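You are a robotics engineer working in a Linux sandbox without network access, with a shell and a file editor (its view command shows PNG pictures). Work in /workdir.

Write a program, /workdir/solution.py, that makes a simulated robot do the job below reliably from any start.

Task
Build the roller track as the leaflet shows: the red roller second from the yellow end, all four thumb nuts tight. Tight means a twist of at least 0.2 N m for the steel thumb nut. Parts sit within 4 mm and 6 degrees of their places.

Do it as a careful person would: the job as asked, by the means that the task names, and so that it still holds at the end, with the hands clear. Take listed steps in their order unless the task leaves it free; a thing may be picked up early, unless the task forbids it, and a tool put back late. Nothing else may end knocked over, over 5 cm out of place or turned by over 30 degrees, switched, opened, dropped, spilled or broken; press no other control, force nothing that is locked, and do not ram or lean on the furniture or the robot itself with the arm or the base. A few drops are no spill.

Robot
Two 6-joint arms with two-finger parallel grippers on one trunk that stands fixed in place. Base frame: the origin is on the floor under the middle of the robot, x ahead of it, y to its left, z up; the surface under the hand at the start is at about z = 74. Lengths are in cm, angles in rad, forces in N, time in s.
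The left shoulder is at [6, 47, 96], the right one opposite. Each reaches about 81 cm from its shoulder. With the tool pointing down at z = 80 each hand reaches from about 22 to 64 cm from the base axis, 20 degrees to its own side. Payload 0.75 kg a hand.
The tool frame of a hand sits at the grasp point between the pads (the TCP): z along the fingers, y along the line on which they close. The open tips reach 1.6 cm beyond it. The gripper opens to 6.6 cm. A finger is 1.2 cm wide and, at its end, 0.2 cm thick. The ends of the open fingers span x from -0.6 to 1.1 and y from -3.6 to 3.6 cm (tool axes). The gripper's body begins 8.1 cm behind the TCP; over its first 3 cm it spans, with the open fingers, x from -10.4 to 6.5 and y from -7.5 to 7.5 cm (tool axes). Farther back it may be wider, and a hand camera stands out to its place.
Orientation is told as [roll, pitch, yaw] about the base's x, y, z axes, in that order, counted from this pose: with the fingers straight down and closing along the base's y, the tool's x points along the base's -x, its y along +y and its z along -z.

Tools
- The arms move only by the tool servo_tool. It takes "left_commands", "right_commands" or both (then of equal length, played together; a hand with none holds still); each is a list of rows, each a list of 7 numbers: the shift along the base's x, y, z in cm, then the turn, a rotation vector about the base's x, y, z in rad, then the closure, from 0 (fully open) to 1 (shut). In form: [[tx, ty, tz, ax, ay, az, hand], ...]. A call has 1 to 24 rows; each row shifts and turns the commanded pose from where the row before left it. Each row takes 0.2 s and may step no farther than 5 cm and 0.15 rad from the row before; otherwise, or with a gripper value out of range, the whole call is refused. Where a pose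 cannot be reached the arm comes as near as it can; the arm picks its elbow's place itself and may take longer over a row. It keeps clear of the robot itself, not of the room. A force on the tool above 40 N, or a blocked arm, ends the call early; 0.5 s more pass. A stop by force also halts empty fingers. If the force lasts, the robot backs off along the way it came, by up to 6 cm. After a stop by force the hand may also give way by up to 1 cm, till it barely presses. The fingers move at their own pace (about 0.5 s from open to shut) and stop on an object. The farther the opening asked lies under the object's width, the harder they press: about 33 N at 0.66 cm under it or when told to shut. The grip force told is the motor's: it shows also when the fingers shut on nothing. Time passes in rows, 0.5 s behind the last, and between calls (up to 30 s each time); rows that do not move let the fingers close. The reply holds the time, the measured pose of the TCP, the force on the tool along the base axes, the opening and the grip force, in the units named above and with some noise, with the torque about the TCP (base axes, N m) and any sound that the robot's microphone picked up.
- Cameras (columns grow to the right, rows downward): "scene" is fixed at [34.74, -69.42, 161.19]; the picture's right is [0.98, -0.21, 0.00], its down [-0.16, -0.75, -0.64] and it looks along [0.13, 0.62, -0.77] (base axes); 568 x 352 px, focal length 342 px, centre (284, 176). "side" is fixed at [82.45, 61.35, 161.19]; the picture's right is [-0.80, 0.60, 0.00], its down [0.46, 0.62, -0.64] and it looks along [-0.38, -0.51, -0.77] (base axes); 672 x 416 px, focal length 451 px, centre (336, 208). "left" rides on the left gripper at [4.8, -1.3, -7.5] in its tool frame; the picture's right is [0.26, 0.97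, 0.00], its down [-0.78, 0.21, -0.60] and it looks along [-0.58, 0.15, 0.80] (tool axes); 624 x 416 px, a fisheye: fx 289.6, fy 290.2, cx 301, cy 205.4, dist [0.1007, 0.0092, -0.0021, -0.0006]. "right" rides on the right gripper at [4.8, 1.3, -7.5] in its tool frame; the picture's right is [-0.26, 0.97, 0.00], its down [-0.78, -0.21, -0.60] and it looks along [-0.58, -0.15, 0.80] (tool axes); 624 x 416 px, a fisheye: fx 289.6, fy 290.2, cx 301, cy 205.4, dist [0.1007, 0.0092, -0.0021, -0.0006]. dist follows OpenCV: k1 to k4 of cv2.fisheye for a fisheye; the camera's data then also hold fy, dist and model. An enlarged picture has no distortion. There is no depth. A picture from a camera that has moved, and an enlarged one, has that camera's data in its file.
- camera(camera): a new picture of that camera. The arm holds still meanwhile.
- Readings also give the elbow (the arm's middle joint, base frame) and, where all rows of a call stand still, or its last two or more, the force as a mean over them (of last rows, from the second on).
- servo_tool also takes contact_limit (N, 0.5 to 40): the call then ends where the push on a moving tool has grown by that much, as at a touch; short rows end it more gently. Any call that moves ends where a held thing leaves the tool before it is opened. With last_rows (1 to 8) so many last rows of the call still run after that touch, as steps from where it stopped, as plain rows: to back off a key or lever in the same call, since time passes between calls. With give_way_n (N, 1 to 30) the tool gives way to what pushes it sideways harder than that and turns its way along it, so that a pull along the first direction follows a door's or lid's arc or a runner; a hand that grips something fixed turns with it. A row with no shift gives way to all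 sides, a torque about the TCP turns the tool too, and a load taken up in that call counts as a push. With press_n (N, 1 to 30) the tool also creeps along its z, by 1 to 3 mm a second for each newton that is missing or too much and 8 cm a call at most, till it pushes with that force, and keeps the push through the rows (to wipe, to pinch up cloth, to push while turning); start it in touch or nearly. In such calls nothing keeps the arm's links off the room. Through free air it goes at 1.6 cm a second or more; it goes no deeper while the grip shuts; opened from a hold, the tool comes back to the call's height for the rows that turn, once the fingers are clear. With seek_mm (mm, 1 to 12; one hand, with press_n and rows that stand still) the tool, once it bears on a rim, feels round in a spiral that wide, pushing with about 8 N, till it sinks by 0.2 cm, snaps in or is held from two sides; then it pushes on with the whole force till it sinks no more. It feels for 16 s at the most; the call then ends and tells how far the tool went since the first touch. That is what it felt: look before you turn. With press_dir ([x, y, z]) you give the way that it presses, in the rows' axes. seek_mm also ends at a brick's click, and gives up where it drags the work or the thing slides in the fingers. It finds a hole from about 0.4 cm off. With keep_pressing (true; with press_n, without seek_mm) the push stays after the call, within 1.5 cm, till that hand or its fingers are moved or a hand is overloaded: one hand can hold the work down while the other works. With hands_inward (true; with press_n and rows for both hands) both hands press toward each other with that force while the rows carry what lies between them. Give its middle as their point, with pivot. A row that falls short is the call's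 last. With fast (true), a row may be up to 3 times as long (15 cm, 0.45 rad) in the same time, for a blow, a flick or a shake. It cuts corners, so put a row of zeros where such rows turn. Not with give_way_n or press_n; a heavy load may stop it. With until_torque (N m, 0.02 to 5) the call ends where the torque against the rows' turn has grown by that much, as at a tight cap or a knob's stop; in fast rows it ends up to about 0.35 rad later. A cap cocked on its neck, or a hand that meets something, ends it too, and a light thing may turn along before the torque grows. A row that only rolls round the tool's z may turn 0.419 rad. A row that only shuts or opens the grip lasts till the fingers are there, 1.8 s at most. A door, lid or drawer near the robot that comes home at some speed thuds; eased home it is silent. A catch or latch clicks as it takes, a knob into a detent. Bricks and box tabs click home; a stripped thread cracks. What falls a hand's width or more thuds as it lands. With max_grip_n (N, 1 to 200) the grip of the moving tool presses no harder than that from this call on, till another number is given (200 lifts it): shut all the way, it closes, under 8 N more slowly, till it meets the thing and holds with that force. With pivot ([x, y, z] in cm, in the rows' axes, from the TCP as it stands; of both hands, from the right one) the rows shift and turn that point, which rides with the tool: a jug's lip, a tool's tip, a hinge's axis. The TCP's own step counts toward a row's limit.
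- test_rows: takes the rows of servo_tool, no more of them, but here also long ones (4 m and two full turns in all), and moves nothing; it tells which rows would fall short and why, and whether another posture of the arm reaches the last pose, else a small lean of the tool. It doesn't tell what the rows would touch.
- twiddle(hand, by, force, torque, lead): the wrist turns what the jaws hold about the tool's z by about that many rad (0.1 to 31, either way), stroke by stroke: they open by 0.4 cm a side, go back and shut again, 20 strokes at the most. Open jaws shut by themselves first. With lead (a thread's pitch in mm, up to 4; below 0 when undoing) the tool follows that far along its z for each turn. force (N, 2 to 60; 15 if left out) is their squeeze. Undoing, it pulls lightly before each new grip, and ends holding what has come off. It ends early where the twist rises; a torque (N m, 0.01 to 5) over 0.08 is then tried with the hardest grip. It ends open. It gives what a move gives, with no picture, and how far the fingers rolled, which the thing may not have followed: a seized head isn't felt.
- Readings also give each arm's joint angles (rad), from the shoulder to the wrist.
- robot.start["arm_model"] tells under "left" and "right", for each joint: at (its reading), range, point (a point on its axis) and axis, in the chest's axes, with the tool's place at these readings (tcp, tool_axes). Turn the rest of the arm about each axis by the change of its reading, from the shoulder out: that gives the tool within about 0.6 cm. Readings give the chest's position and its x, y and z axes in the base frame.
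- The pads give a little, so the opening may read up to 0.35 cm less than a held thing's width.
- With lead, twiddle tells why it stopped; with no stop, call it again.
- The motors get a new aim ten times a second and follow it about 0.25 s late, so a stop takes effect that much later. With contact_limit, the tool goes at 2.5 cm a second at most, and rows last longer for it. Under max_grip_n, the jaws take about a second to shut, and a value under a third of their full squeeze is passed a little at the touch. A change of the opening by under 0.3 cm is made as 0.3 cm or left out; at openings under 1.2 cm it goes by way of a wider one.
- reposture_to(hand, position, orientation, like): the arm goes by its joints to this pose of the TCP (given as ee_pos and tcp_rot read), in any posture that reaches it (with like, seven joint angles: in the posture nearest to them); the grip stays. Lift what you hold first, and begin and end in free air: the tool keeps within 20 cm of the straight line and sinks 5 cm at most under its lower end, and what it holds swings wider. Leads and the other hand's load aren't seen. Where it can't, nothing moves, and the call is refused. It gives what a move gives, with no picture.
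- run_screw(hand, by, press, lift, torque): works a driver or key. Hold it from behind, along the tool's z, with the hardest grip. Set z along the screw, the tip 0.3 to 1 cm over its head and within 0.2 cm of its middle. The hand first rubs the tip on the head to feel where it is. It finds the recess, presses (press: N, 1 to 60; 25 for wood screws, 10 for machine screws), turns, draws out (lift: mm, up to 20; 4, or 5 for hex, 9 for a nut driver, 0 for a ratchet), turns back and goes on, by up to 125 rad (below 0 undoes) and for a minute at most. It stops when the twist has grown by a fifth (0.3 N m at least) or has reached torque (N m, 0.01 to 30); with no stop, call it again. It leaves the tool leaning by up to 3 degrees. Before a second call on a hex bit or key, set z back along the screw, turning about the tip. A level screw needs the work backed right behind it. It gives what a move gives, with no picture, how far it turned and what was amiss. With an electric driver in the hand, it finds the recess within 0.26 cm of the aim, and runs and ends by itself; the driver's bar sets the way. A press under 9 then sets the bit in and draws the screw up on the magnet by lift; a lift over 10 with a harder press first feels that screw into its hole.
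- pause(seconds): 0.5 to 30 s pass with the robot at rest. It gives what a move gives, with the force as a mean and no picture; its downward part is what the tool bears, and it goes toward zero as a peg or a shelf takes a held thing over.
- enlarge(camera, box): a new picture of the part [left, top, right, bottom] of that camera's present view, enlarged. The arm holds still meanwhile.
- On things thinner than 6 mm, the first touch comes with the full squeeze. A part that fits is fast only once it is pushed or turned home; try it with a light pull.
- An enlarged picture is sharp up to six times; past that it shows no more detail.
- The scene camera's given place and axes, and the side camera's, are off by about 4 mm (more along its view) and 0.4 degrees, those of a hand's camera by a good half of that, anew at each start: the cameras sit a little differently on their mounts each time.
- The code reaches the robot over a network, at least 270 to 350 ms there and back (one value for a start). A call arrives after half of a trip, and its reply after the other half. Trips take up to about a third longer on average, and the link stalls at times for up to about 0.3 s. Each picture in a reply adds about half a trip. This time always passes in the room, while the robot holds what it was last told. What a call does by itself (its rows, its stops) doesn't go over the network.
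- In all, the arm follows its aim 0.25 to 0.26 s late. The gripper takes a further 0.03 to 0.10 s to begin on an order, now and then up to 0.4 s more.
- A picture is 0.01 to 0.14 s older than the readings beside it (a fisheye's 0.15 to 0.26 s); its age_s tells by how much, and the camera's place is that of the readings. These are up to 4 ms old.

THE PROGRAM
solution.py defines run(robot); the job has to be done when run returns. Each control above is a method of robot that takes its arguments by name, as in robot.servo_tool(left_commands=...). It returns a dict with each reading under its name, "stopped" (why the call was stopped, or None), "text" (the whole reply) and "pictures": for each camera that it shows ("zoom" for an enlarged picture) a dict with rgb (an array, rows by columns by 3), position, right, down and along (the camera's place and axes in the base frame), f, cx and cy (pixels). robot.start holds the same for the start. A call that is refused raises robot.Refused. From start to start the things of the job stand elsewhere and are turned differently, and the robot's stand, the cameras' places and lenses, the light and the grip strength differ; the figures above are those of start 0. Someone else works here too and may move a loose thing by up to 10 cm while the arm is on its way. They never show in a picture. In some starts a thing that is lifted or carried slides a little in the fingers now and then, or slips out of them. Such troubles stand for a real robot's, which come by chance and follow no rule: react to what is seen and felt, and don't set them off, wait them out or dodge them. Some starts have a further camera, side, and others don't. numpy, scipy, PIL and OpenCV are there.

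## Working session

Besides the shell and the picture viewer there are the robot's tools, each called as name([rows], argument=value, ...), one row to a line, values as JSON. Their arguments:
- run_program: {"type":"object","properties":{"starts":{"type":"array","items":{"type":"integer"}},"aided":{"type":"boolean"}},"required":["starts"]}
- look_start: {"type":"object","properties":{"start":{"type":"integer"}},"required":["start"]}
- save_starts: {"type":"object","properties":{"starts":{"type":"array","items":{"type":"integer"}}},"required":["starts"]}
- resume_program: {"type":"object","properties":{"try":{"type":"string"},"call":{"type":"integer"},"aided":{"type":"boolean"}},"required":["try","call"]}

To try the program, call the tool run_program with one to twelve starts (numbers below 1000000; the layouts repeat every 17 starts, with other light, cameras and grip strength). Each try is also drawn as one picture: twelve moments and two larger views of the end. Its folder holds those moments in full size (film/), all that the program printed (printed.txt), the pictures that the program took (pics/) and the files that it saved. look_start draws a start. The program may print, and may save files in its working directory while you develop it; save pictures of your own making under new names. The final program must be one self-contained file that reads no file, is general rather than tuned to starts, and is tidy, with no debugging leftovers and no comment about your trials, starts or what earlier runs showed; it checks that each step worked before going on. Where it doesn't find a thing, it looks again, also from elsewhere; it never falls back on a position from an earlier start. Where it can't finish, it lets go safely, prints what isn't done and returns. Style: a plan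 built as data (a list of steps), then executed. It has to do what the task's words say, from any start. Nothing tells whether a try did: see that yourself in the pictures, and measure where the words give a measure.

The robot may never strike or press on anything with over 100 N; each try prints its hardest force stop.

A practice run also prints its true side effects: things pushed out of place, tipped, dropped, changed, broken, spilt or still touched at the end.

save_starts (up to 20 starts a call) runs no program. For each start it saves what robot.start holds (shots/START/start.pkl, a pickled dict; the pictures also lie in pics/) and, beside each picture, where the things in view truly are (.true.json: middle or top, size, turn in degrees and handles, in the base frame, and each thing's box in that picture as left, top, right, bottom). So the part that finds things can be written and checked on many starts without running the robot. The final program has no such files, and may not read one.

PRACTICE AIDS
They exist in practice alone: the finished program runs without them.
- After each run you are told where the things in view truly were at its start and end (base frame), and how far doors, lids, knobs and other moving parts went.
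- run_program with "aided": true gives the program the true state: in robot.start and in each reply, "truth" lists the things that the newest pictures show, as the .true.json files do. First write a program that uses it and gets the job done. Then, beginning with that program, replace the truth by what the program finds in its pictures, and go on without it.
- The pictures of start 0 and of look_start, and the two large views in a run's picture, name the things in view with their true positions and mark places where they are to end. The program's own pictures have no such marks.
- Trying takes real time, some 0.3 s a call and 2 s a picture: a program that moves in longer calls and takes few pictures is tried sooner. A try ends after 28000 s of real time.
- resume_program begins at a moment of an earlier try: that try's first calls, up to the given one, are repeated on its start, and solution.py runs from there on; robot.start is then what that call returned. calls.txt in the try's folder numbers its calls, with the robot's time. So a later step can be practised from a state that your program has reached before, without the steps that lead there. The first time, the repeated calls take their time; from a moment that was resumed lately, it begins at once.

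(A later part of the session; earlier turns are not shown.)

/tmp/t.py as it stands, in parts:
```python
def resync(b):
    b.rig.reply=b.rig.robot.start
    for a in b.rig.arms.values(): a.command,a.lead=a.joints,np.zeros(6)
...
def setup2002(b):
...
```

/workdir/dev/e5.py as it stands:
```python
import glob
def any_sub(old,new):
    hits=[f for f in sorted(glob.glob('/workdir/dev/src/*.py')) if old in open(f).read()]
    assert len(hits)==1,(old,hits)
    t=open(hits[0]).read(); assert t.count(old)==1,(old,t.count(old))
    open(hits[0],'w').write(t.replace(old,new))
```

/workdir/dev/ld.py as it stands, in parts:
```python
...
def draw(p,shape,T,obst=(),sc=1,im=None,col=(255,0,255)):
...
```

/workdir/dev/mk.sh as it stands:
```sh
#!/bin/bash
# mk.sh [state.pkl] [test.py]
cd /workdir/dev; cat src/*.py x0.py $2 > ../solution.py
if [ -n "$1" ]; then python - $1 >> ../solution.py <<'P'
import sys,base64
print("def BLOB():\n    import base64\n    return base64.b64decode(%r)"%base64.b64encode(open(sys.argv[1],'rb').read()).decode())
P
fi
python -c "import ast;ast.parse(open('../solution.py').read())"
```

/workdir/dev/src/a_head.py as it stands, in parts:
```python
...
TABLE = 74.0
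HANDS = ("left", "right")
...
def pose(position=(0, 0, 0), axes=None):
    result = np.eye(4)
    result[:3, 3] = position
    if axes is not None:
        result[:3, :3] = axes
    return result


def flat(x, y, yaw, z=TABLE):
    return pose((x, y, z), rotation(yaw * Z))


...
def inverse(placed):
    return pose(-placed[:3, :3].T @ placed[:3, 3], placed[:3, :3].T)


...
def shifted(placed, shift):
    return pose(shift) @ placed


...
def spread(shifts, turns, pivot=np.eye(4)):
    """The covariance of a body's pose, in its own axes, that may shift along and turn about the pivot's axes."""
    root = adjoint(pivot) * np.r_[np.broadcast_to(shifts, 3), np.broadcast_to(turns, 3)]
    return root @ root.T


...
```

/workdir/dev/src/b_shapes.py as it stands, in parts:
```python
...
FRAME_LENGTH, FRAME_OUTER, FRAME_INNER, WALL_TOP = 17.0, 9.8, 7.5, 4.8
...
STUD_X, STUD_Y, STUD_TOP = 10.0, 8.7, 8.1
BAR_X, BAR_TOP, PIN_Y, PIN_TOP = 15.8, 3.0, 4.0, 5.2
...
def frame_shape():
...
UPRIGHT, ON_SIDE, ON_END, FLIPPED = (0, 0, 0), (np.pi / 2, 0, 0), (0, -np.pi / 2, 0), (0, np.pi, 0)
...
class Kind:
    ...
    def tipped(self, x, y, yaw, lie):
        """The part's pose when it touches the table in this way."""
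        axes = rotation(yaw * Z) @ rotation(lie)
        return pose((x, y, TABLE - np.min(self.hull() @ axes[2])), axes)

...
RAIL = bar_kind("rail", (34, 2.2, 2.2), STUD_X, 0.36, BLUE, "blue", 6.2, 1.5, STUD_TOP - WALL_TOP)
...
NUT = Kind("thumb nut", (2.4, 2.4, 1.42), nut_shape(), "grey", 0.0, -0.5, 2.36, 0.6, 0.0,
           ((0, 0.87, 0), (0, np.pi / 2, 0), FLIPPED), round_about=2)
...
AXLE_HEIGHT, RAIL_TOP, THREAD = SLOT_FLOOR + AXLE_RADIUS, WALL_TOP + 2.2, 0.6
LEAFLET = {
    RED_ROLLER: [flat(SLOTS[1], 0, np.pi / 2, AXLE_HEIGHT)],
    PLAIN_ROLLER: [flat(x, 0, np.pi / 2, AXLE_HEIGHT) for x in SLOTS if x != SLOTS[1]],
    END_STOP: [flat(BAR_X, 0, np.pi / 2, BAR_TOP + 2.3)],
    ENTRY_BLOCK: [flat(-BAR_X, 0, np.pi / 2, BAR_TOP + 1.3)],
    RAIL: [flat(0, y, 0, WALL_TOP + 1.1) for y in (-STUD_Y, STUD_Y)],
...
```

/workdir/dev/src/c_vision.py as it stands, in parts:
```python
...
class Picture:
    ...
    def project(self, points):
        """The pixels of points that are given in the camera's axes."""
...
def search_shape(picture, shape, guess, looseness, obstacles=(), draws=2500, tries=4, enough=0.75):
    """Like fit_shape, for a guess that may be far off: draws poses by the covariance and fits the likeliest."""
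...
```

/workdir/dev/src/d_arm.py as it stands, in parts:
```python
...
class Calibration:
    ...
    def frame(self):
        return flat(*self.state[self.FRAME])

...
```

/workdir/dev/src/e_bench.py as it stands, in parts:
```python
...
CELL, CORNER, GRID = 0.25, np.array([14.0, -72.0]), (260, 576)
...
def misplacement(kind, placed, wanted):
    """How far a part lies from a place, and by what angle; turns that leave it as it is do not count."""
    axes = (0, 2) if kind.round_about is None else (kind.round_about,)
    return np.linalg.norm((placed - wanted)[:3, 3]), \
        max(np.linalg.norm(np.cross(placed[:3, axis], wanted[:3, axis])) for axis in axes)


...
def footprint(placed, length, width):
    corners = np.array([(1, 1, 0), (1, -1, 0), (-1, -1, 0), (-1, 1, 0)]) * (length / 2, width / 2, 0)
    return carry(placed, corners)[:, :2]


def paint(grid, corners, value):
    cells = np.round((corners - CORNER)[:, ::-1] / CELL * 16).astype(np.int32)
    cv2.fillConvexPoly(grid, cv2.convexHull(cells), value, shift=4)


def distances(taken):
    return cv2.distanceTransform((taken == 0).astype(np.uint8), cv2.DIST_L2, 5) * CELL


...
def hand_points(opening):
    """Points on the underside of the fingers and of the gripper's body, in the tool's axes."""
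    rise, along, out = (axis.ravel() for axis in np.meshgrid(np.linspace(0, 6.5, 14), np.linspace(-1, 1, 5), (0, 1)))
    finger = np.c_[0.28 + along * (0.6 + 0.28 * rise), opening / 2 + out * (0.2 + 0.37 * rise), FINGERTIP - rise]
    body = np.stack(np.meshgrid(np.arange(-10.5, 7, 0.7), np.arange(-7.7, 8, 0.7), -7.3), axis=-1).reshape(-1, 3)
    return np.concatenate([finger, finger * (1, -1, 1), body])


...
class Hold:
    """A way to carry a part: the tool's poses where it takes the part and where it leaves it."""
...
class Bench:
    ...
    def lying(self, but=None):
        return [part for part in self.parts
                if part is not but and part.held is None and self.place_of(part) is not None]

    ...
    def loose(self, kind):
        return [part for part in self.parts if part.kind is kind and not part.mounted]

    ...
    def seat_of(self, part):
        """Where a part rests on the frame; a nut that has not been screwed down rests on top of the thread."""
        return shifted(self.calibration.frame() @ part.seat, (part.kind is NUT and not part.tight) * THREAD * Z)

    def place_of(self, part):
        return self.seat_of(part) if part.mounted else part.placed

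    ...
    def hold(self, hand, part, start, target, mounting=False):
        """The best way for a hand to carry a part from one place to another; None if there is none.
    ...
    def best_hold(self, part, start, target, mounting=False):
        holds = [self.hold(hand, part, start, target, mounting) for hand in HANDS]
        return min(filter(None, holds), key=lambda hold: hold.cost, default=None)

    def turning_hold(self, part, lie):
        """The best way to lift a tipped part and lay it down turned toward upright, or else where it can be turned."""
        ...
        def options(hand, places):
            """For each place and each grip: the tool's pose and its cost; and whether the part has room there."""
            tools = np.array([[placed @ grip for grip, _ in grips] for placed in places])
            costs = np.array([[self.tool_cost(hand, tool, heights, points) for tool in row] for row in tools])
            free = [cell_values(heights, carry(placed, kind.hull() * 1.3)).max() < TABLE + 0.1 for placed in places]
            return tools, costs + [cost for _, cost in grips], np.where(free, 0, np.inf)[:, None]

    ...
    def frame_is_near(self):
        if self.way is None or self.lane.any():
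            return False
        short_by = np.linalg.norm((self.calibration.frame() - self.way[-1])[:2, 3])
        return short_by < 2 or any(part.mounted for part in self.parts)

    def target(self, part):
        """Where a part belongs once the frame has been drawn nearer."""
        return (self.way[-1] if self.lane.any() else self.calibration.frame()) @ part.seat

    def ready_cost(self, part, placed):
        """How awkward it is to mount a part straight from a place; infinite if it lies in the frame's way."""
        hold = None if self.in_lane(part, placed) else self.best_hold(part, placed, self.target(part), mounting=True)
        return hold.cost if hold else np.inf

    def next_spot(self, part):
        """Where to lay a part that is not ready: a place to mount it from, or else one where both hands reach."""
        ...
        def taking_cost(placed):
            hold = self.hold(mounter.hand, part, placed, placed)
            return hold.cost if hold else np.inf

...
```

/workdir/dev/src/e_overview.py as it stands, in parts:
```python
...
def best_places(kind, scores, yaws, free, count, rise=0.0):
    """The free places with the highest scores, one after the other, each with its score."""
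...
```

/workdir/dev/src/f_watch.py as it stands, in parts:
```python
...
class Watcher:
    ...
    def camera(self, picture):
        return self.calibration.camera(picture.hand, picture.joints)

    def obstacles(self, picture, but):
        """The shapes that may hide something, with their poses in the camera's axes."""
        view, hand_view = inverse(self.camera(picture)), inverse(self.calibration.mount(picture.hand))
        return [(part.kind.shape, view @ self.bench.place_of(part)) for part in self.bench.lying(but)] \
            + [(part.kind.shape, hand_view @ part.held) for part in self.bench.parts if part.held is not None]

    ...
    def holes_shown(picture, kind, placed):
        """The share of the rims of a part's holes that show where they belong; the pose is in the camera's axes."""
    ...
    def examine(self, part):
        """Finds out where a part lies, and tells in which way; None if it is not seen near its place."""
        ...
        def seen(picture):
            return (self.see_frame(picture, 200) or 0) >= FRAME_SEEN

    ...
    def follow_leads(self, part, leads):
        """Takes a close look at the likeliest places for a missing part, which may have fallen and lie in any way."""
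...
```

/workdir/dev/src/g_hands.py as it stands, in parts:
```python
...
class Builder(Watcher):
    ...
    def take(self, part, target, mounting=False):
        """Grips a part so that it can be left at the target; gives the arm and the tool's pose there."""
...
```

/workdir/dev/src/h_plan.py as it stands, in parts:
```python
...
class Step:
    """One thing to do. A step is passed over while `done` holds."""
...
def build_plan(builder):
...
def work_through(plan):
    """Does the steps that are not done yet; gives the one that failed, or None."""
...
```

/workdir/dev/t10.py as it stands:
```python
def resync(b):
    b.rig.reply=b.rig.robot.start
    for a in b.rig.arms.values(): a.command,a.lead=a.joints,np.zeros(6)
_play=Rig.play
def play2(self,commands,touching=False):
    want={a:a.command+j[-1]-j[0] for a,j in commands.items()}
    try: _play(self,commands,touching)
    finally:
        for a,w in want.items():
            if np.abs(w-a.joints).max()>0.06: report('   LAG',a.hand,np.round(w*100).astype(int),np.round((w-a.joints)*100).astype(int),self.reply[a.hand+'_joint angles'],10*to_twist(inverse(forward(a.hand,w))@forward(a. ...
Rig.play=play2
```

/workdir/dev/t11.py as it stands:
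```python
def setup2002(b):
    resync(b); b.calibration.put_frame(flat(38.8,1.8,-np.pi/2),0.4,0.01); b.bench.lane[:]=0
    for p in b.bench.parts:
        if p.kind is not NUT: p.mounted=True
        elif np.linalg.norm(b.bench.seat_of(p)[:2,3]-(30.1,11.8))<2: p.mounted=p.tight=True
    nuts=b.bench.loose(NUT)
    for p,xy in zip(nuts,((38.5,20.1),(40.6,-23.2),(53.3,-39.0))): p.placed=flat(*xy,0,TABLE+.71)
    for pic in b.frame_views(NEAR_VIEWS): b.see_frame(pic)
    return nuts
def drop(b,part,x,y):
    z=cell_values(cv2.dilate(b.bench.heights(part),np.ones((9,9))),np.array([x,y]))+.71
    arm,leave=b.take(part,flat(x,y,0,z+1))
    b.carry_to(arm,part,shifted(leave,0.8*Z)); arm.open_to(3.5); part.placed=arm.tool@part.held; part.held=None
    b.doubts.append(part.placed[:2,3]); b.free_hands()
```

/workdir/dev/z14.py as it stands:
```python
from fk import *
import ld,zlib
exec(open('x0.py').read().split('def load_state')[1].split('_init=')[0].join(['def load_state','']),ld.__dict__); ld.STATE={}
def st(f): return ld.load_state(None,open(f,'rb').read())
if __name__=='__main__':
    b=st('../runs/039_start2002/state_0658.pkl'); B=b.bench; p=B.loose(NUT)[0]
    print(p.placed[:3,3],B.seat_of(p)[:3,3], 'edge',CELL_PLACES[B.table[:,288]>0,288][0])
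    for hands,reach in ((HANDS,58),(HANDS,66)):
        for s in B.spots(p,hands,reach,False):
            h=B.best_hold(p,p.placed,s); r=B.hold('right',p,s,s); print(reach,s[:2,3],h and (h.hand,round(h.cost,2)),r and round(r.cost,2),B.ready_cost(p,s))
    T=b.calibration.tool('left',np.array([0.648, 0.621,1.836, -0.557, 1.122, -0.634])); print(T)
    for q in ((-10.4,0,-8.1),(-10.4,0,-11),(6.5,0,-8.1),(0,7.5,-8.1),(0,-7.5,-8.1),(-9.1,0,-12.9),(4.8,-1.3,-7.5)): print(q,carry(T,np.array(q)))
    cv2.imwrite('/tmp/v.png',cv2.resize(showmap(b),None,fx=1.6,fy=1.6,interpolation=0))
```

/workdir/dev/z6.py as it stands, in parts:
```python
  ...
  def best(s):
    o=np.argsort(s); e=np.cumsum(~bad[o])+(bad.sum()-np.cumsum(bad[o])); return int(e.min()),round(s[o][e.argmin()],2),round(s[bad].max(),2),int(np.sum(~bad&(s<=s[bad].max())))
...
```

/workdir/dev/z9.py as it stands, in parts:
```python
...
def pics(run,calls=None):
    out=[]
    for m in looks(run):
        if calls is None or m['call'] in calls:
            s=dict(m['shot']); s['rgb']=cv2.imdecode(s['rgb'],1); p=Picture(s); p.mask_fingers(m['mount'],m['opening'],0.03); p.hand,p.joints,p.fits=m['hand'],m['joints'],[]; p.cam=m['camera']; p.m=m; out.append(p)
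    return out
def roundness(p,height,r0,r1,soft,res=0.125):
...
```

View /tmp/v.png

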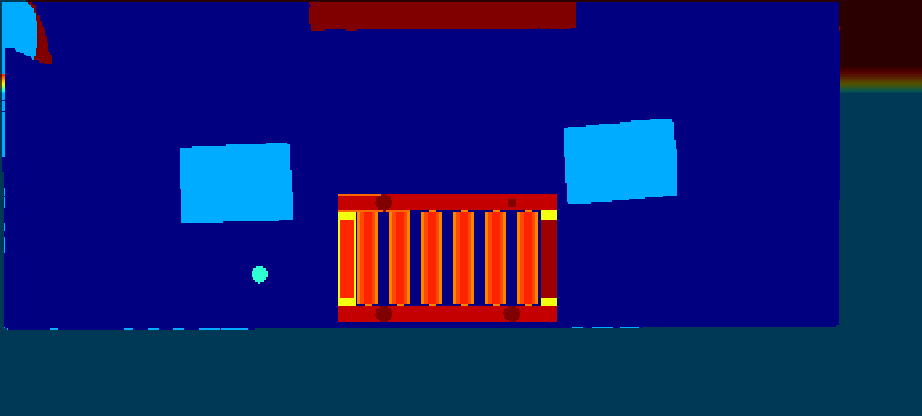

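```bash
cd /workdir/dev; cat > z15.py <<'E'
from z14 import *
from z9 import pics
b=st('../runs/039_start2002/state_0092.pkl'); B=b.bench
part=[p for p in B.loose(NUT) if p.placed[1,3]>15][0]
ims=[]
for lo,hi in ((37,45),(95,103),(144,152),(199,207),(370,378)):
    P=pics('039_start2002',range(lo,hi+1)); b.calibration.state=P[0].m['cal'][0]
    for lie in (UPRIGHT,FLIPPED):
        g=NUT.tipped(38.2,20.2,0,lie); s=''
        for p in P:
            v=inverse(b.camera(p)); ob=b.obstacles(p,part)+[(frame_shape(),v@b.calibration.frame())]
            f=search_shape(p,NUT.shape,v@g,spread((.2,.2,.1),.01)); f2=search_shape(p,NUT.shape,v@g,spread((.2,.2,.1),.01),ob)
            s+=' | %.2f/%d %.2f/%d h%.2f %s'%(f.quality,f.count,f2.quality,f2.count,b.holes_shown(p,NUT,f.placed),np.round((inverse(v)@f2.placed)[:2,3],1))
            if lo==199 and lie==FLIPPED:
                u=p.project(f2.placed[:3,3]).astype(int); im=draw(p,NUT.shape,f2.placed,ob,sc=4); ims.append(im[4*u[1]-180:4*u[1]+180,4*u[0]-180:4*u[0]+180])
        print(lo,'UP' if lie==UPRIGHT else 'FL',s)
cv2.imwrite('/tmp/v.png',np.hstack(ims))
E
python z15.py
```

```text
37 UP  | 0.63/98 0.63/98 h0.38 [38.2 20.2] | 0.46/101 0.46/101 h0.96 [38.2 20.2] | 0.56/98 0.57/93 h0.38 [38.1 20.2] | 0.23/98 0.84/19 h0.21 [38.2 20.2]
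37 FL  | 0.75/110 0.75/110 h1.00 [38.1 20.2] | 0.52/111 0.52/111 h0.88 [38.2 20.2] | 0.56/110 0.57/110 h1.00 [38.3 20.3] | 0.12/110 0.39/18 h0.08 [38.2 20.4]
95 UP  | 0.55/97 0.55/97 h0.21 [38.3 20.2] | 0.39/100 0.39/100 h0.12 [38.2 20.2] | 0.60/98 0.62/95 h0.67 [38.2 20.2] | 0.11/98 0.69/13 h0.12 [38.2 20.2]
95 FL  | 0.65/110 0.65/110 h1.00 [38.1 20.2] | 0.55/111 0.55/111 h0.62 [38.2 20.1] | 0.57/110 0.56/110 h1.00 [38.3 20.3] | 0.05/110 0.00/0 h0.21 [38.2 20.2]
144 UP  | 0.62/97 0.62/97 h0.42 [38.2 20.2] | 0.48/100 0.48/100 h0.46 [38.2 20.3] | 0.48/98 0.49/95 h0.75 [38.2 20.2] | 0.15/98 0.71/17 h0.04 [38.2 20.2]
144 FL  | 0.75/110 0.75/110 h1.00 [38.  20.2] | 0.51/111 0.51/111 h0.67 [38.2 20.1] | 0.52/110 0.52/107 h1.00 [38.3 20.3] | 0.09/110 0.00/0 h0.00 [38.2 20.2]
199 UP  | 0.52/99 0.52/99 h0.21 [38.2 20.2] | 0.49/100 0.49/100 h0.21 [38.2 20.3] | 0.52/98 0.52/94 h0.29 [38.1 20.2] | 0.14/98 0.82/17 h0.04 [38.2 20.2]
199 FL  | 0.61/111 0.61/111 h1.00 [38.1 20.2] | 0.49/111 0.49/111 h0.50 [38.2 20.1] | 0.61/110 0.61/110 h0.96 [38.3 20.3] | 0.09/110 0.00/0 h0.00 [38.2 20.2]
370 UP  | 0.48/97 0.48/97 h0.25 [38.3 20.1] | 0.36/100 0.36/100 h0.38 [38.2 20.2] | 0.43/98 0.49/86 h0.50 [38.3 20.2] | 0.16/98 0.80/15 h0.04 [38.2 20.2]
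370 FL  | 0.63/110 0.63/110 h1.00 [38.1 20.1] | 0.68/111 0.68/110 h0.88 [38.2 20.1] | 0.55/110 0.61/102 h1.00 [38.4 20.3] | 0.11/111 0.00/0 h0.04 [38.2 20.2]
```

View /tmp/v.png

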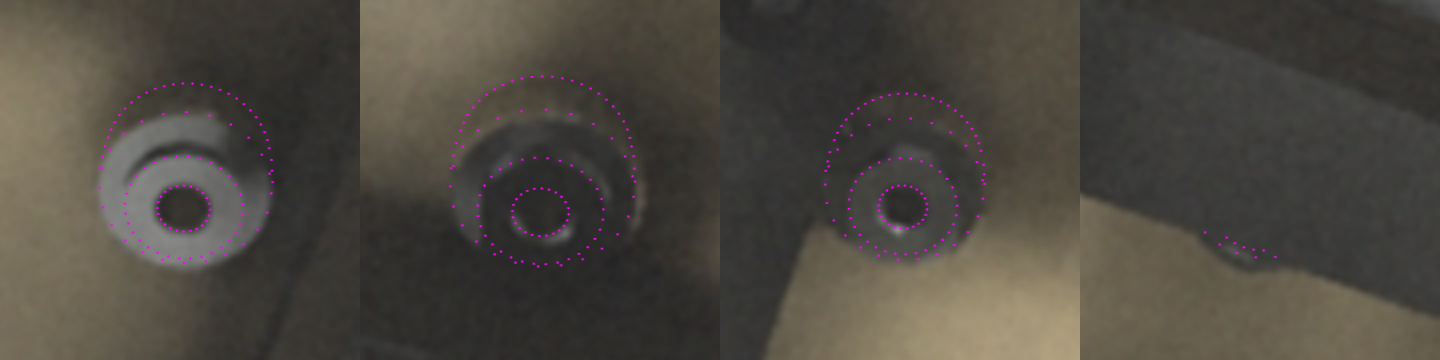

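```bash
cd /workdir/dev; cat > p42.py <<'E'
from e5 import any_sub
any_sub('''    """Points on the underside of the fingers and of the gripper's body, in the tool's axes."""''','''    """Points on the fingers, and on the underside and the sides of the gripper's body, in the tool's axes."""''')
any_sub('''    return np.concatenate([finger, finger * (1, -1, 1), body])
''','''    rim = body[np.any((body == body.min(axis=0)) | (body == body.max(axis=0)), axis=1, where=(True, True, False))]
    return np.concatenate([finger, finger * (1, -1, 1), body, *(rim[::2] - back * Z for back in (1.5, 3, 4.5, 6))])
''')
any_sub('''            holes = max(self.holes_shown(picture, kind, fit.placed) for picture, fit in zip(pictures, fits))
            doubt = 0.4 * (placed[2, 2] > 0.75) * (1 - holes) + 0.1 * (lie is None)
            scored.append((np.mean([fit.quality for fit in fits]) - doubt, lie, placed))
''','''            holes = sorted(self.holes_shown(picture, kind, fit.placed) for picture, fit in zip(pictures, fits))
            qualities = sorted(fit.quality for fit in fits)
            if kind is NUT:     # the frame may hide it wholly from one side, and a glint may look like its hole
                holes, qualities = [np.mean(holes[2:])], qualities[1:]
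            doubt = 0.4 * (placed[2, 2] > 0.75) * (1 - holes[-1]) + 0.1 * (lie is None)
            scored.append((np.mean(qualities) - doubt, lie, placed))
''')
any_sub('''        if quality < (0.4 if kind is NUT else 0.58) or any(misplacement(kind, placed, twin)[0] < 1.4 for twin in twins):
''','''        if quality < (0.43 if kind is NUT else 0.58) or any(np.linalg.norm((placed - twin)[:3, 3]) < 1.4 for twin in twins):
''')
any_sub('''        twins = [self.bench.place_of(other) for other in self.bench.lying(part) if other.kind is kind]
        if quality < (0.43 if kind is NUT else 0.58) or any(np.linalg.norm((placed - twin)[:3, 3]) < 1.4 for twin in twins):
''','''        twin = any(other.kind is kind and misplacement(kind, placed, self.bench.place_of(other))[0] < 1.4
                   for other in self.bench.lying(part))
        if twin or quality < (0.43 if kind is NUT else 0.58):
''')
# the hand that will mount the part is preferred
any_sub('''            holds.append(Hold(costs[best], hand, takes[best[1]], leaves[best]))
''','''            astray = self.frame_is_near() and not self.hold(hand, part, self.target(part), self.target(part), True)
            holds.append(Hold(costs[best] + 2.5 * astray, hand, takes[best[1]], leaves[best]))
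''')
any_sub('''        options, now = [], taking_cost(part.placed)
        for hands, reach, off_lane in ((("left",), 57, True), (("right",), 57, True), (HANDS, 58, True),
                                       (HANDS, 58, False), (HANDS, 66, False)):
            for spot in self.spots(part, hands, reach, off_lane):
                first = self.best_hold(part, part.placed, spot)
                if first:
                    relay = taking_cost(spot)
                    onward = min(self.ready_cost(part, spot), 2.0 + relay if relay < now - 1.0 else np.inf)
                    options.append((first.cost + onward, spot))
''','''        options, now = [], taking_cost(part.placed)
        areas = (("left",), 57, True), (("right",), 57, True), (HANDS, 58, True), (HANDS, 58, False), (HANDS, 66, False)
        spots = [spot for area in areas for spot in self.spots(part, *area)]
        if part.kind is NUT and now == np.inf:
            spots += [shifted(self.seat_of(rail), (RAIL.size[2] + NUT.size[2]) / 2 * Z)
                      for rail in self.parts if rail.kind is RAIL and rail.mounted]
        for spot in spots:
            first = self.best_hold(part, part.placed, spot)
            if first:
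                relay = taking_cost(spot)
                onward = min(self.ready_cost(part, spot), 2.0 + relay if relay < now - 1.0 else np.inf)
                options.append((first.cost + onward, spot))
''')
any_sub('''        """The places, with their scores, where the round edges of a nut show: near the table, or on the rollers."""
        overview, frame = self.overview(pictures, []), self.calibration.frame()
        low, high = np.uint8(distances(self.bench.table == 0) > 1), np.zeros(GRID, np.uint8)
        paint(high, footprint(frame, 2 * BAR_X - 4, 2 * FRAME_INNER - 1.5), 1)
        paint(low, footprint(frame, 2 * FRAME_LENGTH + 1.5, 2 * FRAME_OUTER + 1.5), 0)
        return [lead for rise, free, count in ((0.0, low | high, 12), (AXLE_HEIGHT, high, 3)) for lead in
                best_places(NUT, overview.roundness(TABLE + rise + 1.3), np.zeros(GRID), free, count, rise)]
''','''        """The places, with their scores, where the round edges of a nut show: on the table, the rollers or a rail."""
        overview, frame = self.overview(pictures, []), self.calibration.frame()
        table, (rollers, rails) = np.uint8(distances(self.bench.table == 0) > 1), np.zeros((2, *GRID), np.uint8)
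        paint(table, footprint(frame, 2 * FRAME_LENGTH + 1.5, 2 * FRAME_OUTER + 1.5), 0)
        paint(rollers, footprint(frame, 2 * BAR_X - 4, 2 * FRAME_INNER - 1.5), 1)
        for y in (-STUD_Y, STUD_Y):
            paint(rails, footprint(frame @ pose(y * Y), 2 * STUD_X - 5, RAIL.size[1]), 1)
        levels = (0.0, table | rollers, 12), (AXLE_HEIGHT, rollers, 3), (RAIL_TOP, rails, 1)
        return [lead for rise, free, count in levels
                for lead in best_places(NUT, overview.roundness(TABLE + rise + 1.3), np.zeros(GRID), free, count, rise)]
''')
any_sub("A nut on a roller rest or on the rollers may lie askew","A nut on a roller rest or on the track may lie askew")
# seats are shared out once all places are known
any_sub('''        """Gives each loose part of a kind a place where one is seen; the leftmost goes to the leftmost seat.
''','''        """Gives each loose part of a kind a place where one is seen.
''')
any_sub('''        parts = sorted(self.bench.loose(kind), key=lambda part: self.bench.seat_of(part)[1, 3])
''','''        parts = self.bench.loose(kind)
''')
any_sub("zip(parts, sorted(places, key=lambda placed: placed[1, 3])):","zip(parts, places):")
any_sub('''            self.follow_leads(part, leads[part.kind] + more)
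            bench.map_ground(bare, dark)
''','''            self.follow_leads(part, leads[part.kind] + more)
            bench.map_ground(bare, dark)
        for kind in LEAFLET:
            bench.share_out(kind)
''')
any_sub('''    def map_ground(self, bare, dark):''','''    def share_out(self, kind):
        """Gives the leftmost loose part of a kind to the leftmost free seat, and so on."""
        parts = sorted(filter(self.lying().__contains__, self.loose(kind)), key=lambda part: self.seat_of(part)[1, 3])
        for part, placed in zip(parts, sorted((part.placed for part in parts), key=lambda placed: placed[1, 3])):
            part.placed = placed

    def map_ground(self, bare, dark):''')
any_sub('''        parts = sorted(filter(self.lying().__contains__, self.loose(kind)), key=lambda part: self.seat_of(part)[1, 3])
''','''        parts = [part for part in self.loose(kind) if part.placed is not None]
        parts.sort(key=lambda part: self.seat_of(part)[1, 3])
''')
E
python p42.py; cat > z16.py <<'E'
from z14 import *
from z9 import pics
print(hand_points(3).shape)
b=st('../runs/039_start2002/state_0658.pkl'); B=b.bench; p=B.loose(NUT)[0]
c,s=B.next_spot(p); print(c,s[:3,3]); h=B.best_hold(p,p.placed,s); print(h.hand,h.cost,h.leave[:3,2]); p.placed=s; print(B.ready_cost(p,s),B.next_spot(p)[0],B.next_spot(p)[1][:3,3])
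b=st('../runs/039_start2002/state_0161.pkl'); B=b.bench
for k in LEAFLET: B.share_out(k)
for p in B.loose(NUT):
    lie=(0,np.arccos(np.clip(p.placed[2,2],-1,1)),0); h=B.turning_hold(p,lie); print(p.placed[:3,3],B.seat_of(p)[:2,3],h.hand,h.cost,h.take[:3,2],h.leave[:3,3],h.leave[:3,2])
part=[p for p in B.loose(NUT) if p.placed[1,3]>15][0]
for lo,hi,xy in ((37,45,(38.2,20.3)),(95,103,(38.2,20.3)),(199,207,(38.2,20.3)),(370,378,(38.2,20.3)),(46,54,(45.2,26.8)),(397,405,(37.5,24.7)),(689,697,(36.2,31.6))):
    P=pics('039_start2002',range(lo,hi+1)); b.calibration.state=P[0].m['cal'][0]; part.placed=flat(*xy,0,74.71); b.look_round=lambda p:P; print(b.examine(part))
E
python z16.py
```

```text
(1039, 3)
0.09006133839736381 [29.88  1.94 81.71]
left 0.08652910212581327 [-0.06  0.1  -0.99]
0.0035322362715505436 0.004333146672658925 [ 40.5  -24.    74.71]
[38.2  20.14 74.71] [47.27 11.93] left 0.47560320781119153 [-0.   -0.72 -0.7 ] [38.54 24.6  76.39] [-0.45 -0.26 -0.85]
[36.88 -8.27 79.08] [29.87 -8.07] right 1.833422039089241 [ 0.15  0.46 -0.88] [ 37.72 -23.58  76.02] [-0.17  0.84 -0.52]
[ 51.71 -25.83  75.88] [47.27 -8.07] right 0.4976765660519974 [ 0.08 -0.6  -0.8 ] [ 43.79 -31.46  76.49] [ 0.07  0.01 -1.  ]
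  examine thumb nut ['0.42', '0.43', '0.45', '0.61', '0.00'] [38.21 20.14 74.72] [   0.05   -0.01 -100.  ]
(0, 3.141592653589793, 0)
  examine thumb nut ['0.29', '0.38', '0.41', '0.53', '0.00'] [38.2  20.11 74.72] [  -0.05    0.09 -100.  ]
(0, 3.141592653589793, 0)
  examine thumb nut ['0.34', '0.38', '0.41', '0.47', '0.00'] [38.05 20.17 74.74] [   0.23   -0.02 -100.  ]
(0, 3.141592653589793, 0)
  examine thumb nut ['0.22', '0.40', '0.38', '0.55', '0.00'] [38.2  20.07 74.73] [   0.05    0.12 -100.  ]
(0, 3.141592653589793, 0)
  examine thumb nut ['-0.12', '0.25', '0.28', '0.00', '0.22'] [46.14 26.96 75.21] [-100.     -0.      0.07]
None
  examine thumb nut ['0.07', '0.40', '0.63', '0.31', '0.00'] [37.65 24.68 75.24] [-100.      0.01    0.12]
(0, 1.5707963267948966, 0)
  examine thumb nut ['0.63', '0.37', '0.29', '0.24', '0.00'] [36.16 31.6  74.7 ] [ -0.06   0.11 100.  ]
(0, 0, 0)
```

```bash
cd /workdir/dev; cat t10.py t11.py > /tmp/t.py; cat >> /tmp/t.py <<'E'
def test(b):
    nuts=setup2002(b)
    nuts.sort(key=lambda p:-b.bench.seat_of(p)[1,3])
    for p,xy in zip(nuts,((40.6,-23.2),(38.5,20.1),(53.3,-39.0))): p.placed=flat(*xy,0,TABLE+.71)
    print(work_through([Step('x',partial(b.mount,nuts[0]))]) is None)
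E
./mk.sh old/s2002.pkl /tmp/t.py
```

```text
(no output)
```

resume_program(try="032_start2002", call=637, aided=true)

```text
start 2002: the program ran to its end; ended at 1185 s after 51 calls; force stops 0; side effects: none; picture: runs/040_start2002/film.png
truly, at the start (base frame, cm): track frame middle [58.7, 5.3, 78.0], turned -97.0 degrees; plain roller middle [50.3, 40.9, 76.1], turned -87.0 degrees; plain roller middle [50.6, 34.9, 76.1], turned -87.0 degrees; plain roller middle [53.3, -19.0, 76.1], turned -85.0 degrees; plain roller middle [53.8, -25.0, 76.1], turned -85.0 degrees; brake roller middle [50.9, 28.9, 76.1], turned -87.0 degrees; plain roller middle [54.3, -31.0, 76.1], turned -85.0 degrees; guide rail middle [31.2, 8.3, 75.1], turned -92.0 degrees; guide rail middle [38.7, 7.4, 75.1], turned -96.0 degrees; end stop middle [34.4, 34.5, 76.3], turned 46.0 degrees; entry block middle [68.2, 40.6, 75.3], turned -55.0 degrees; steel thumb nut middle [37.5, -13.7, 74.7], turned 36.0 degrees; steel thumb nut middle [33.1, -22.1, 74.7], turned 52.0 degrees; steel thumb nut middle [40.6, -23.2, 74.7], turned -158.0 degrees; steel thumb nut middle [53.3, -39.0, 74.7], turned 150.0 degrees; roller rest middle [53.8, -25.0, 74.5], turned -85.0 degrees
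truly, at the end (base frame, cm): track frame middle [38.8, 1.8, 78.0], turned -90.0 degrees; plain roller middle [38.7, 14.3, 78.2], turned -90.0 degrees; plain roller middle [38.9, 9.3, 78.2], turned -90.0 degrees; plain roller middle [38.7, 4.4, 78.2], turned -90.0 degrees; plain roller middle [38.7, -0.6, 78.2], turned -90.0 degrees; brake roller middle [38.7, -5.7, 78.2], turned -90.0 degrees; plain roller middle [38.8, -10.6, 78.2], turned -90.0 degrees; guide rail middle [47.5, 1.9, 79.9], turned -90.0 degrees; guide rail middle [30.0, 1.9, 79.9], turned -90.0 degrees; end stop middle [38.8, -13.9, 79.3], turned -90.0 degrees; entry block middle [38.8, 17.6, 78.3], turned -90.0 degrees; steel thumb nut middle [38.5, 20.1, 74.7], turned -24.0 degrees; steel thumb nut middle [30.1, 11.8, 81.7], turned 40.0 degrees; steel thumb nut middle [47.5, 11.8, 82.3], turned -101.0 degrees; steel thumb nut middle [53.3, -39.0, 74.7], turned 150.0 degrees; roller rest middle [50.6, 35.0, 74.5], turned -87.0 degrees
True
end real 124 cpu 8 calls 51
```

```bash
cd /workdir/dev; grep -v "candidate\|  frame \|stroke\|straddle" ../runs/040_start2002/report.txt | cut -c1-200 | head -50; cat t10.py > /tmp/t.py; cat >> /tmp/t.py <<'E'
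def test(b):
    resync(b); b.doubts.append(np.array([31.5,0.])); print(work_through(build_plan(b)[:2]) is None)
E
./mk.sh old/s2010.pkl /tmp/t.py
```

```text
   9 1118.4 STEP x
   9 1118.4 TAKE thumb nut right 0.00 [ 40.6 -23.2  74.7] to [29.8  2.  81.7] 
  12 1128.3   part thumb nut q 0.87 n 97 [-1.2  0.8  1.   0.6 -1.6 -0. ]
  12 1128.3   holes 1.00
  19 1137.0    opening 2.37 33.3 [0.5 1.  1.6]
  20 1137.0   held thumb nut q 0.93 n 80 [0.4 0.5 0.  0.6 2.9 0.2] [0.3 0.  1.5] holes 1.00
  20 1137.0    carry 19 [79.1 81.1 83.1 85.1 85.7 85.7 85.7 85.7 85.7 85.7 85.7 83.7 84.6 85.1 85.1 85.1 85.1 85.1 85.1]
  22 1143.0   held thumb nut q 0.88 n 80 [ 0.3  0.1 -0.5 -0.3 -3.2  0. ] [0.4 0.1 1.5] holes 1.00
  24 1146.1    lay [2.3 2.5 0.5] [-0.6 11.9 15.2  1.   0.1  1.9]
  25 1147.1    lay [2.1 2.6 0.1] [ 3.3 13.2 13.4  0.2  4.8  6.3]
  30 1152.9   part thumb nut q 0.92 n 95 [ 0.2  0.3 -0.  -0.3  0.6  0. ]
  30 1152.9 TAKE thumb nut left 0.00 [30.1  2.4 81.7] to [47.3 11.9 82.3] mounting
  33 1161.4   part thumb nut q 0.89 n 96 [ 1.  -0.3  0.9  0.1 -0.3  0. ]
  33 1161.4   holes 1.00
  38 1168.0    opening 2.34 32.7 [0.8 0.1 0.2]
  39 1168.0   held thumb nut q 0.95 n 80 [ 0.   0.5  0.1 -2.1 -6.   0.1] [0.2 0.1 1.4] holes 1.00
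  39 1168.0    carry 13 [85.  85.  85.  85.  84.6 83.6 83.6 83.6 84.9 86.  86.1 86.1 86.1]
  41 1173.0   held thumb nut q 0.79 n 80 [ 0.1 -0.  -0.1 -1.  12.1 -0. ] [0.2 0.  1.4] holes 0.67
  44 1176.7   held thumb nut q 0.96 n 80 [-0.  -0.1  0.  -0.8  0.6  0. ] [0.2 0.  1.4] holes 1.00
  46 1178.4   held thumb nut q 0.94 n 80 [ 0.2  0.1 -0.1  0.1  9.5 -0. ] [0.3 0.  1.4] holes 1.00
  46 1178.4    insert thumb nut -0.1 0.2 0.04 [-0.3  0.1] [-1.5 17.3  5.7  1.  -6.1 -1.9]
  51 1184.2   part thumb nut q 0.78 n 95 [ 0.3 -0.2  1.9 -0.1 -0.7 -0. ]
  51 1184.2    seated thumb nut 0.03 0.001
```

resume_program(try="032_start2010", call=250, aided=true)

```text
start 2010: the program ran to its end; ended at 754 s after 117 calls; force stops 0; side effects: none; picture: runs/041_start2010/film.png
truly, at the start (base frame, cm): track frame middle [53.7, 11.3, 78.0], turned -88.0 degrees; plain roller middle [54.4, 46.3, 76.1], turned -87.0 degrees; plain roller middle [54.7, 40.4, 76.1], turned -87.0 degrees; plain roller middle [63.9, -17.0, 76.1], turned -95.0 degrees; plain roller middle [63.4, -22.9, 76.1], turned -95.0 degrees; brake roller middle [55.0, 34.4, 76.1], turned -87.0 degrees; plain roller middle [62.9, -28.9, 76.1], turned -95.0 degrees; guide rail middle [33.4, 20.4, 75.1], turned -97.0 degrees; guide rail middle [40.4, 3.0, 75.1], turned -90.0 degrees; end stop middle [40.2, 38.5, 76.3], turned 180.0 degrees; entry block middle [59.3, 60.4, 75.3], turned 135.0 degrees; steel thumb nut middle [33.1, -0.2, 74.7], turned -22.0 degrees; steel thumb nut middle [40.1, -18.4, 74.7], turned -18.0 degrees; steel thumb nut middle [34.9, -18.4, 74.7], turned -112.0 degrees; steel thumb nut middle [35.3, -23.8, 74.7], turned 136.0 degrees; roller rest middle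 [54.7, 40.4, 74.5], turned -87.0 degrees
truly, at the end (base frame, cm): track frame middle [53.7, 11.3, 78.0], turned -88.0 degrees; plain roller middle [54.4, 46.3, 76.1], turned -87.0 degrees; plain roller middle [54.7, 40.4, 76.1], turned -87.0 degrees; plain roller middle [63.9, -17.0, 76.1], turned -95.0 degrees; plain roller middle [63.4, -22.9, 76.1], turned -95.0 degrees; brake roller middle [55.0, 34.4, 76.1], turned -87.0 degrees; plain roller middle [62.9, -28.9, 76.1], turned -95.0 degrees; guide rail middle [45.3, 59.9, 75.1], turned 29.0 degrees; guide rail middle [58.7, 52.4, 75.1], turned 0.0 degrees; end stop middle [45.1, -25.8, 76.3], turned 120.0 degrees; entry block middle [59.3, 60.4, 75.3], turned 135.0 degrees; steel thumb nut middle [39.2, 29.8, 74.7], turned 9.0 degrees; steel thumb nut middle [39.1, -15.4, 74.7], turned -45.0 degrees; steel thumb nut middle [38.9, -34.7, 74.7], turned -140.0 degrees; steel thumb nut middle [35.3, -23.8, 74.7], turned 136.0 degrees; roller rest middle [63.4, -22.9, 74.5], turned -95.0 degrees
True
end real 314 cpu 58 calls 117
```

```bash
cd /workdir/dev; grep -v "candidate\|  frame \|  part " ../runs/041_start2010/report.txt | cut -c1-200 | head -50
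```

```text
   0  477.3 STEP find the frame and the parts
  27  511.4 STEP set upright what has tipped over
  35  546.5   examine thumb nut ['0.37', '0.34', '0.35', '0.62', '0.00'] [32.3 -0.6 74.8] [  -0.4   -0.1 -100. ]
  35  546.5 TURN thumb nut right 0.31 [32.6 -1.1 76.2] [-0.3  0.5 -0.8] [32.9 -1.7 76.3] [-0.3  0.6 -0.8]
  45  572.4    opening 2.34 32.8 [-0.9 -0.3 -1.2]
  45  572.4    carry 27 [78.6 78.6 78.4 78.2 78.2 78.3 78.4 78.4 78.4 78.5 78.5 78.5 78.5 78.5 78.5 78.7 79.4 80.  80.7 81.4 81.7 82.1 82.1 82.1 81.9 81.5 81.5]
  49  583.8    lay [ 2.1  1.4 -0.2] [-0.7 12.  12.  -1.1 -2.7  3.8]
  50  584.8    lay [ 2.3  1.7 -0.3] [ 3.4 16.  11.2 -7.1 -1.7 -2. ]
  63  613.5   examine thumb nut ['0.00', '0.38', '0.51', '0.00', '0.40'] [33.  -0.6 75.2] [-100.     0.    -0.1]
  63  613.5 TURN thumb nut right 3.75 [33.3 -1.  76.5] [-0.2  0.4 -0.9] [ 37.2 -14.5  76.5] [ 0.2 -0.4 -0.9]
  72  647.9    opening 2.30 32.9 [0.6 0.2 0.4]
  72  647.9    carry 25 [79.2 80.1 80.5 80.8 80.9 81.2 81.2 81.9 82.2 82.5 82.5 82.5 82.5 82.5 82.5 82.5 82.5 82.5 82.5 82.5 82.2 82.2 82.2 80.2 78.4]
  76  657.5    lay [-0.1  0.3  0.3] [-3.1 17.6  3.5 -1.3 -3.6  3.9]
  77  658.5    lay [ 0.5  0.4 -0.1] [-3.1 20.9 -8.7  2.  -4.6  2.4]
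  91  691.5   examine thumb nut ['0.08', '0.38', '0.59', '0.35', '0.00'] [ 37.8 -15.   75.2] [-100.    -0.     0.2]
  91  691.5 TURN thumb nut right 0.29 [ 38.2 -15.7  76.7] [-0.3  0.5 -0.8] [ 38.4 -13.9  76. ] [ 0.3 -0.6 -0.8]
  99  713.0    opening 2.30 32.5 [3.  0.9 1.6]
  99  713.0    carry 12 [78.7 78.8 78.9 78.9 78.9 78.9 78.8 78.7 78.6 78.4 78.2 78. ]
 102  718.9    lay [0.5 0.4 0.7] [ 1.  15.3 -3.7  0.7 -8.5  5.5]
 103  720.0    lay [-0.1  1.6 -0.4] [-5.9 18.8  5.2  8.5 -5.2 -5.2]
 117  753.5   examine thumb nut ['0.82', '0.40', '0.31', '0.26', '0.00'] [ 39.3 -15.2  74.8] [ -0.   -0.2 100. ]
```

```bash
cd /workdir/dev; cat t28.py | head -40; cat fin.py | head -40; ls -t *.py | head -60 | tr '\n' ' '; grep -l "make_ready" *.py
```

```text
from t25 import *
def one(run):
    b,P,T=first(run); tones=[]; tt=ld.table_tone
    def t2(s): r=tt(s); tones.append(r); return r
    ld.table_tone=t2; LOG=[]; ld.report=lambda *a:LOG.append(a)
    b.follow_leads=lambda p,l:print("LEADS",run,p.kind.name,[(round(float(s),2),g[:2,3]) for s,g in l]); b.take_stock(P); ld.table_tone=tt; tones=np.array(tones); bad=[]
    for p in b.bench.parts:
        cs=[t['centre'] for t in T if sv.NAMES.get(t['name']) is p.kind]
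        e=np.nan if p.placed is None or not cs else np.linalg.norm(np.array(cs)-p.placed[:3,3],axis=1).min()
        if not e<1.0: bad.append((p.kind.name,round(float(e),1)))
    c=[float(a[2]) for a in LOG if a[0]=='  candidate']
    sc=Overview([View(p,b.camera(p)) for p in P])
    return run[9:],tones[:6,0].min().round(2),tones[:6,0].max().round(2),tones[6:,0].min().round(2),tones[6:,0].max().round(2),tones[:,1].mean().round(2),len(c),min(c),bad,cv2.resize(showmap(b),None,fx=.5,fy=.5,interpolation=cv2.INTER_AREA)
if __name__=='__main__':
    runs=[r for r in sorted(os.listdir('/workdir/runs')) if r[:3] in('022','023','024')]; ims=[]
    with Pool(2) as p:
        for r in p.imap(one,runs): print(*r[:-1]); ims.append(r[-1])
    cv2.imwrite('/tmp/v.png',np.vstack([np.hstack(ims[i:i+4]) for i in range(0,36,4)]))
"""Builds the final solution.py: src without report(...) and picture.fits."""
import ast, glob, re, sys
text = "".join(open(f).read() for f in sorted(glob.glob("/workdir/dev/src/*.py")))
text = text.replace("picture.hand, picture.joints, picture.fits = self.hand, self.joints, []", "picture.hand, picture.joints = self.hand, self.joints")
drop = set()
for node in ast.walk(ast.parse(text)):
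    if isinstance(node, ast.Expr) and isinstance(node.value, ast.Call):
        name = ast.unparse(node.value.func)
        if name in ("report", "picture.fits.append"):
            drop |= set(range(node.lineno, node.end_lineno + 1))
text = "\n".join(l for i, l in enumerate(text.split("\n"), 1) if i not in drop)
ast.parse(text)
assert "report" not in text and ".fits" not in text and "truth" not in text
open(sys.argv[1] if len(sys.argv) > 1 else "/workdir/solution.py", "w").write(text)
lines = text.split("\n")
print(len(lines), "lines; longest", max(map(len, lines)), "; over 120:", sum(len(l) > 120 for l in lines))
z16.py p42.py z15.py z14.py z13.py p41.py x0.py p40.py z12.py z11.py z10.py z9.py t11.py z8.py z7.py z6.py z5.py z4.py z3.py t10.py mkstate.py z2.py z1.py t9.py p.py t34.py t8.py t33.py sv.py t7.py t28.py t32.py t31.py t30.py t29.py e5.py t27.py t26.py t25.py t24.py t23.py t22.py t21.py t20.py fk.py m.py fin.py y7.py y6.py y5.py y4.py y3.py y2.py y1.py n6.py e4.py n5.py n4.py n3.py n2.py o7.py
x3.py
```

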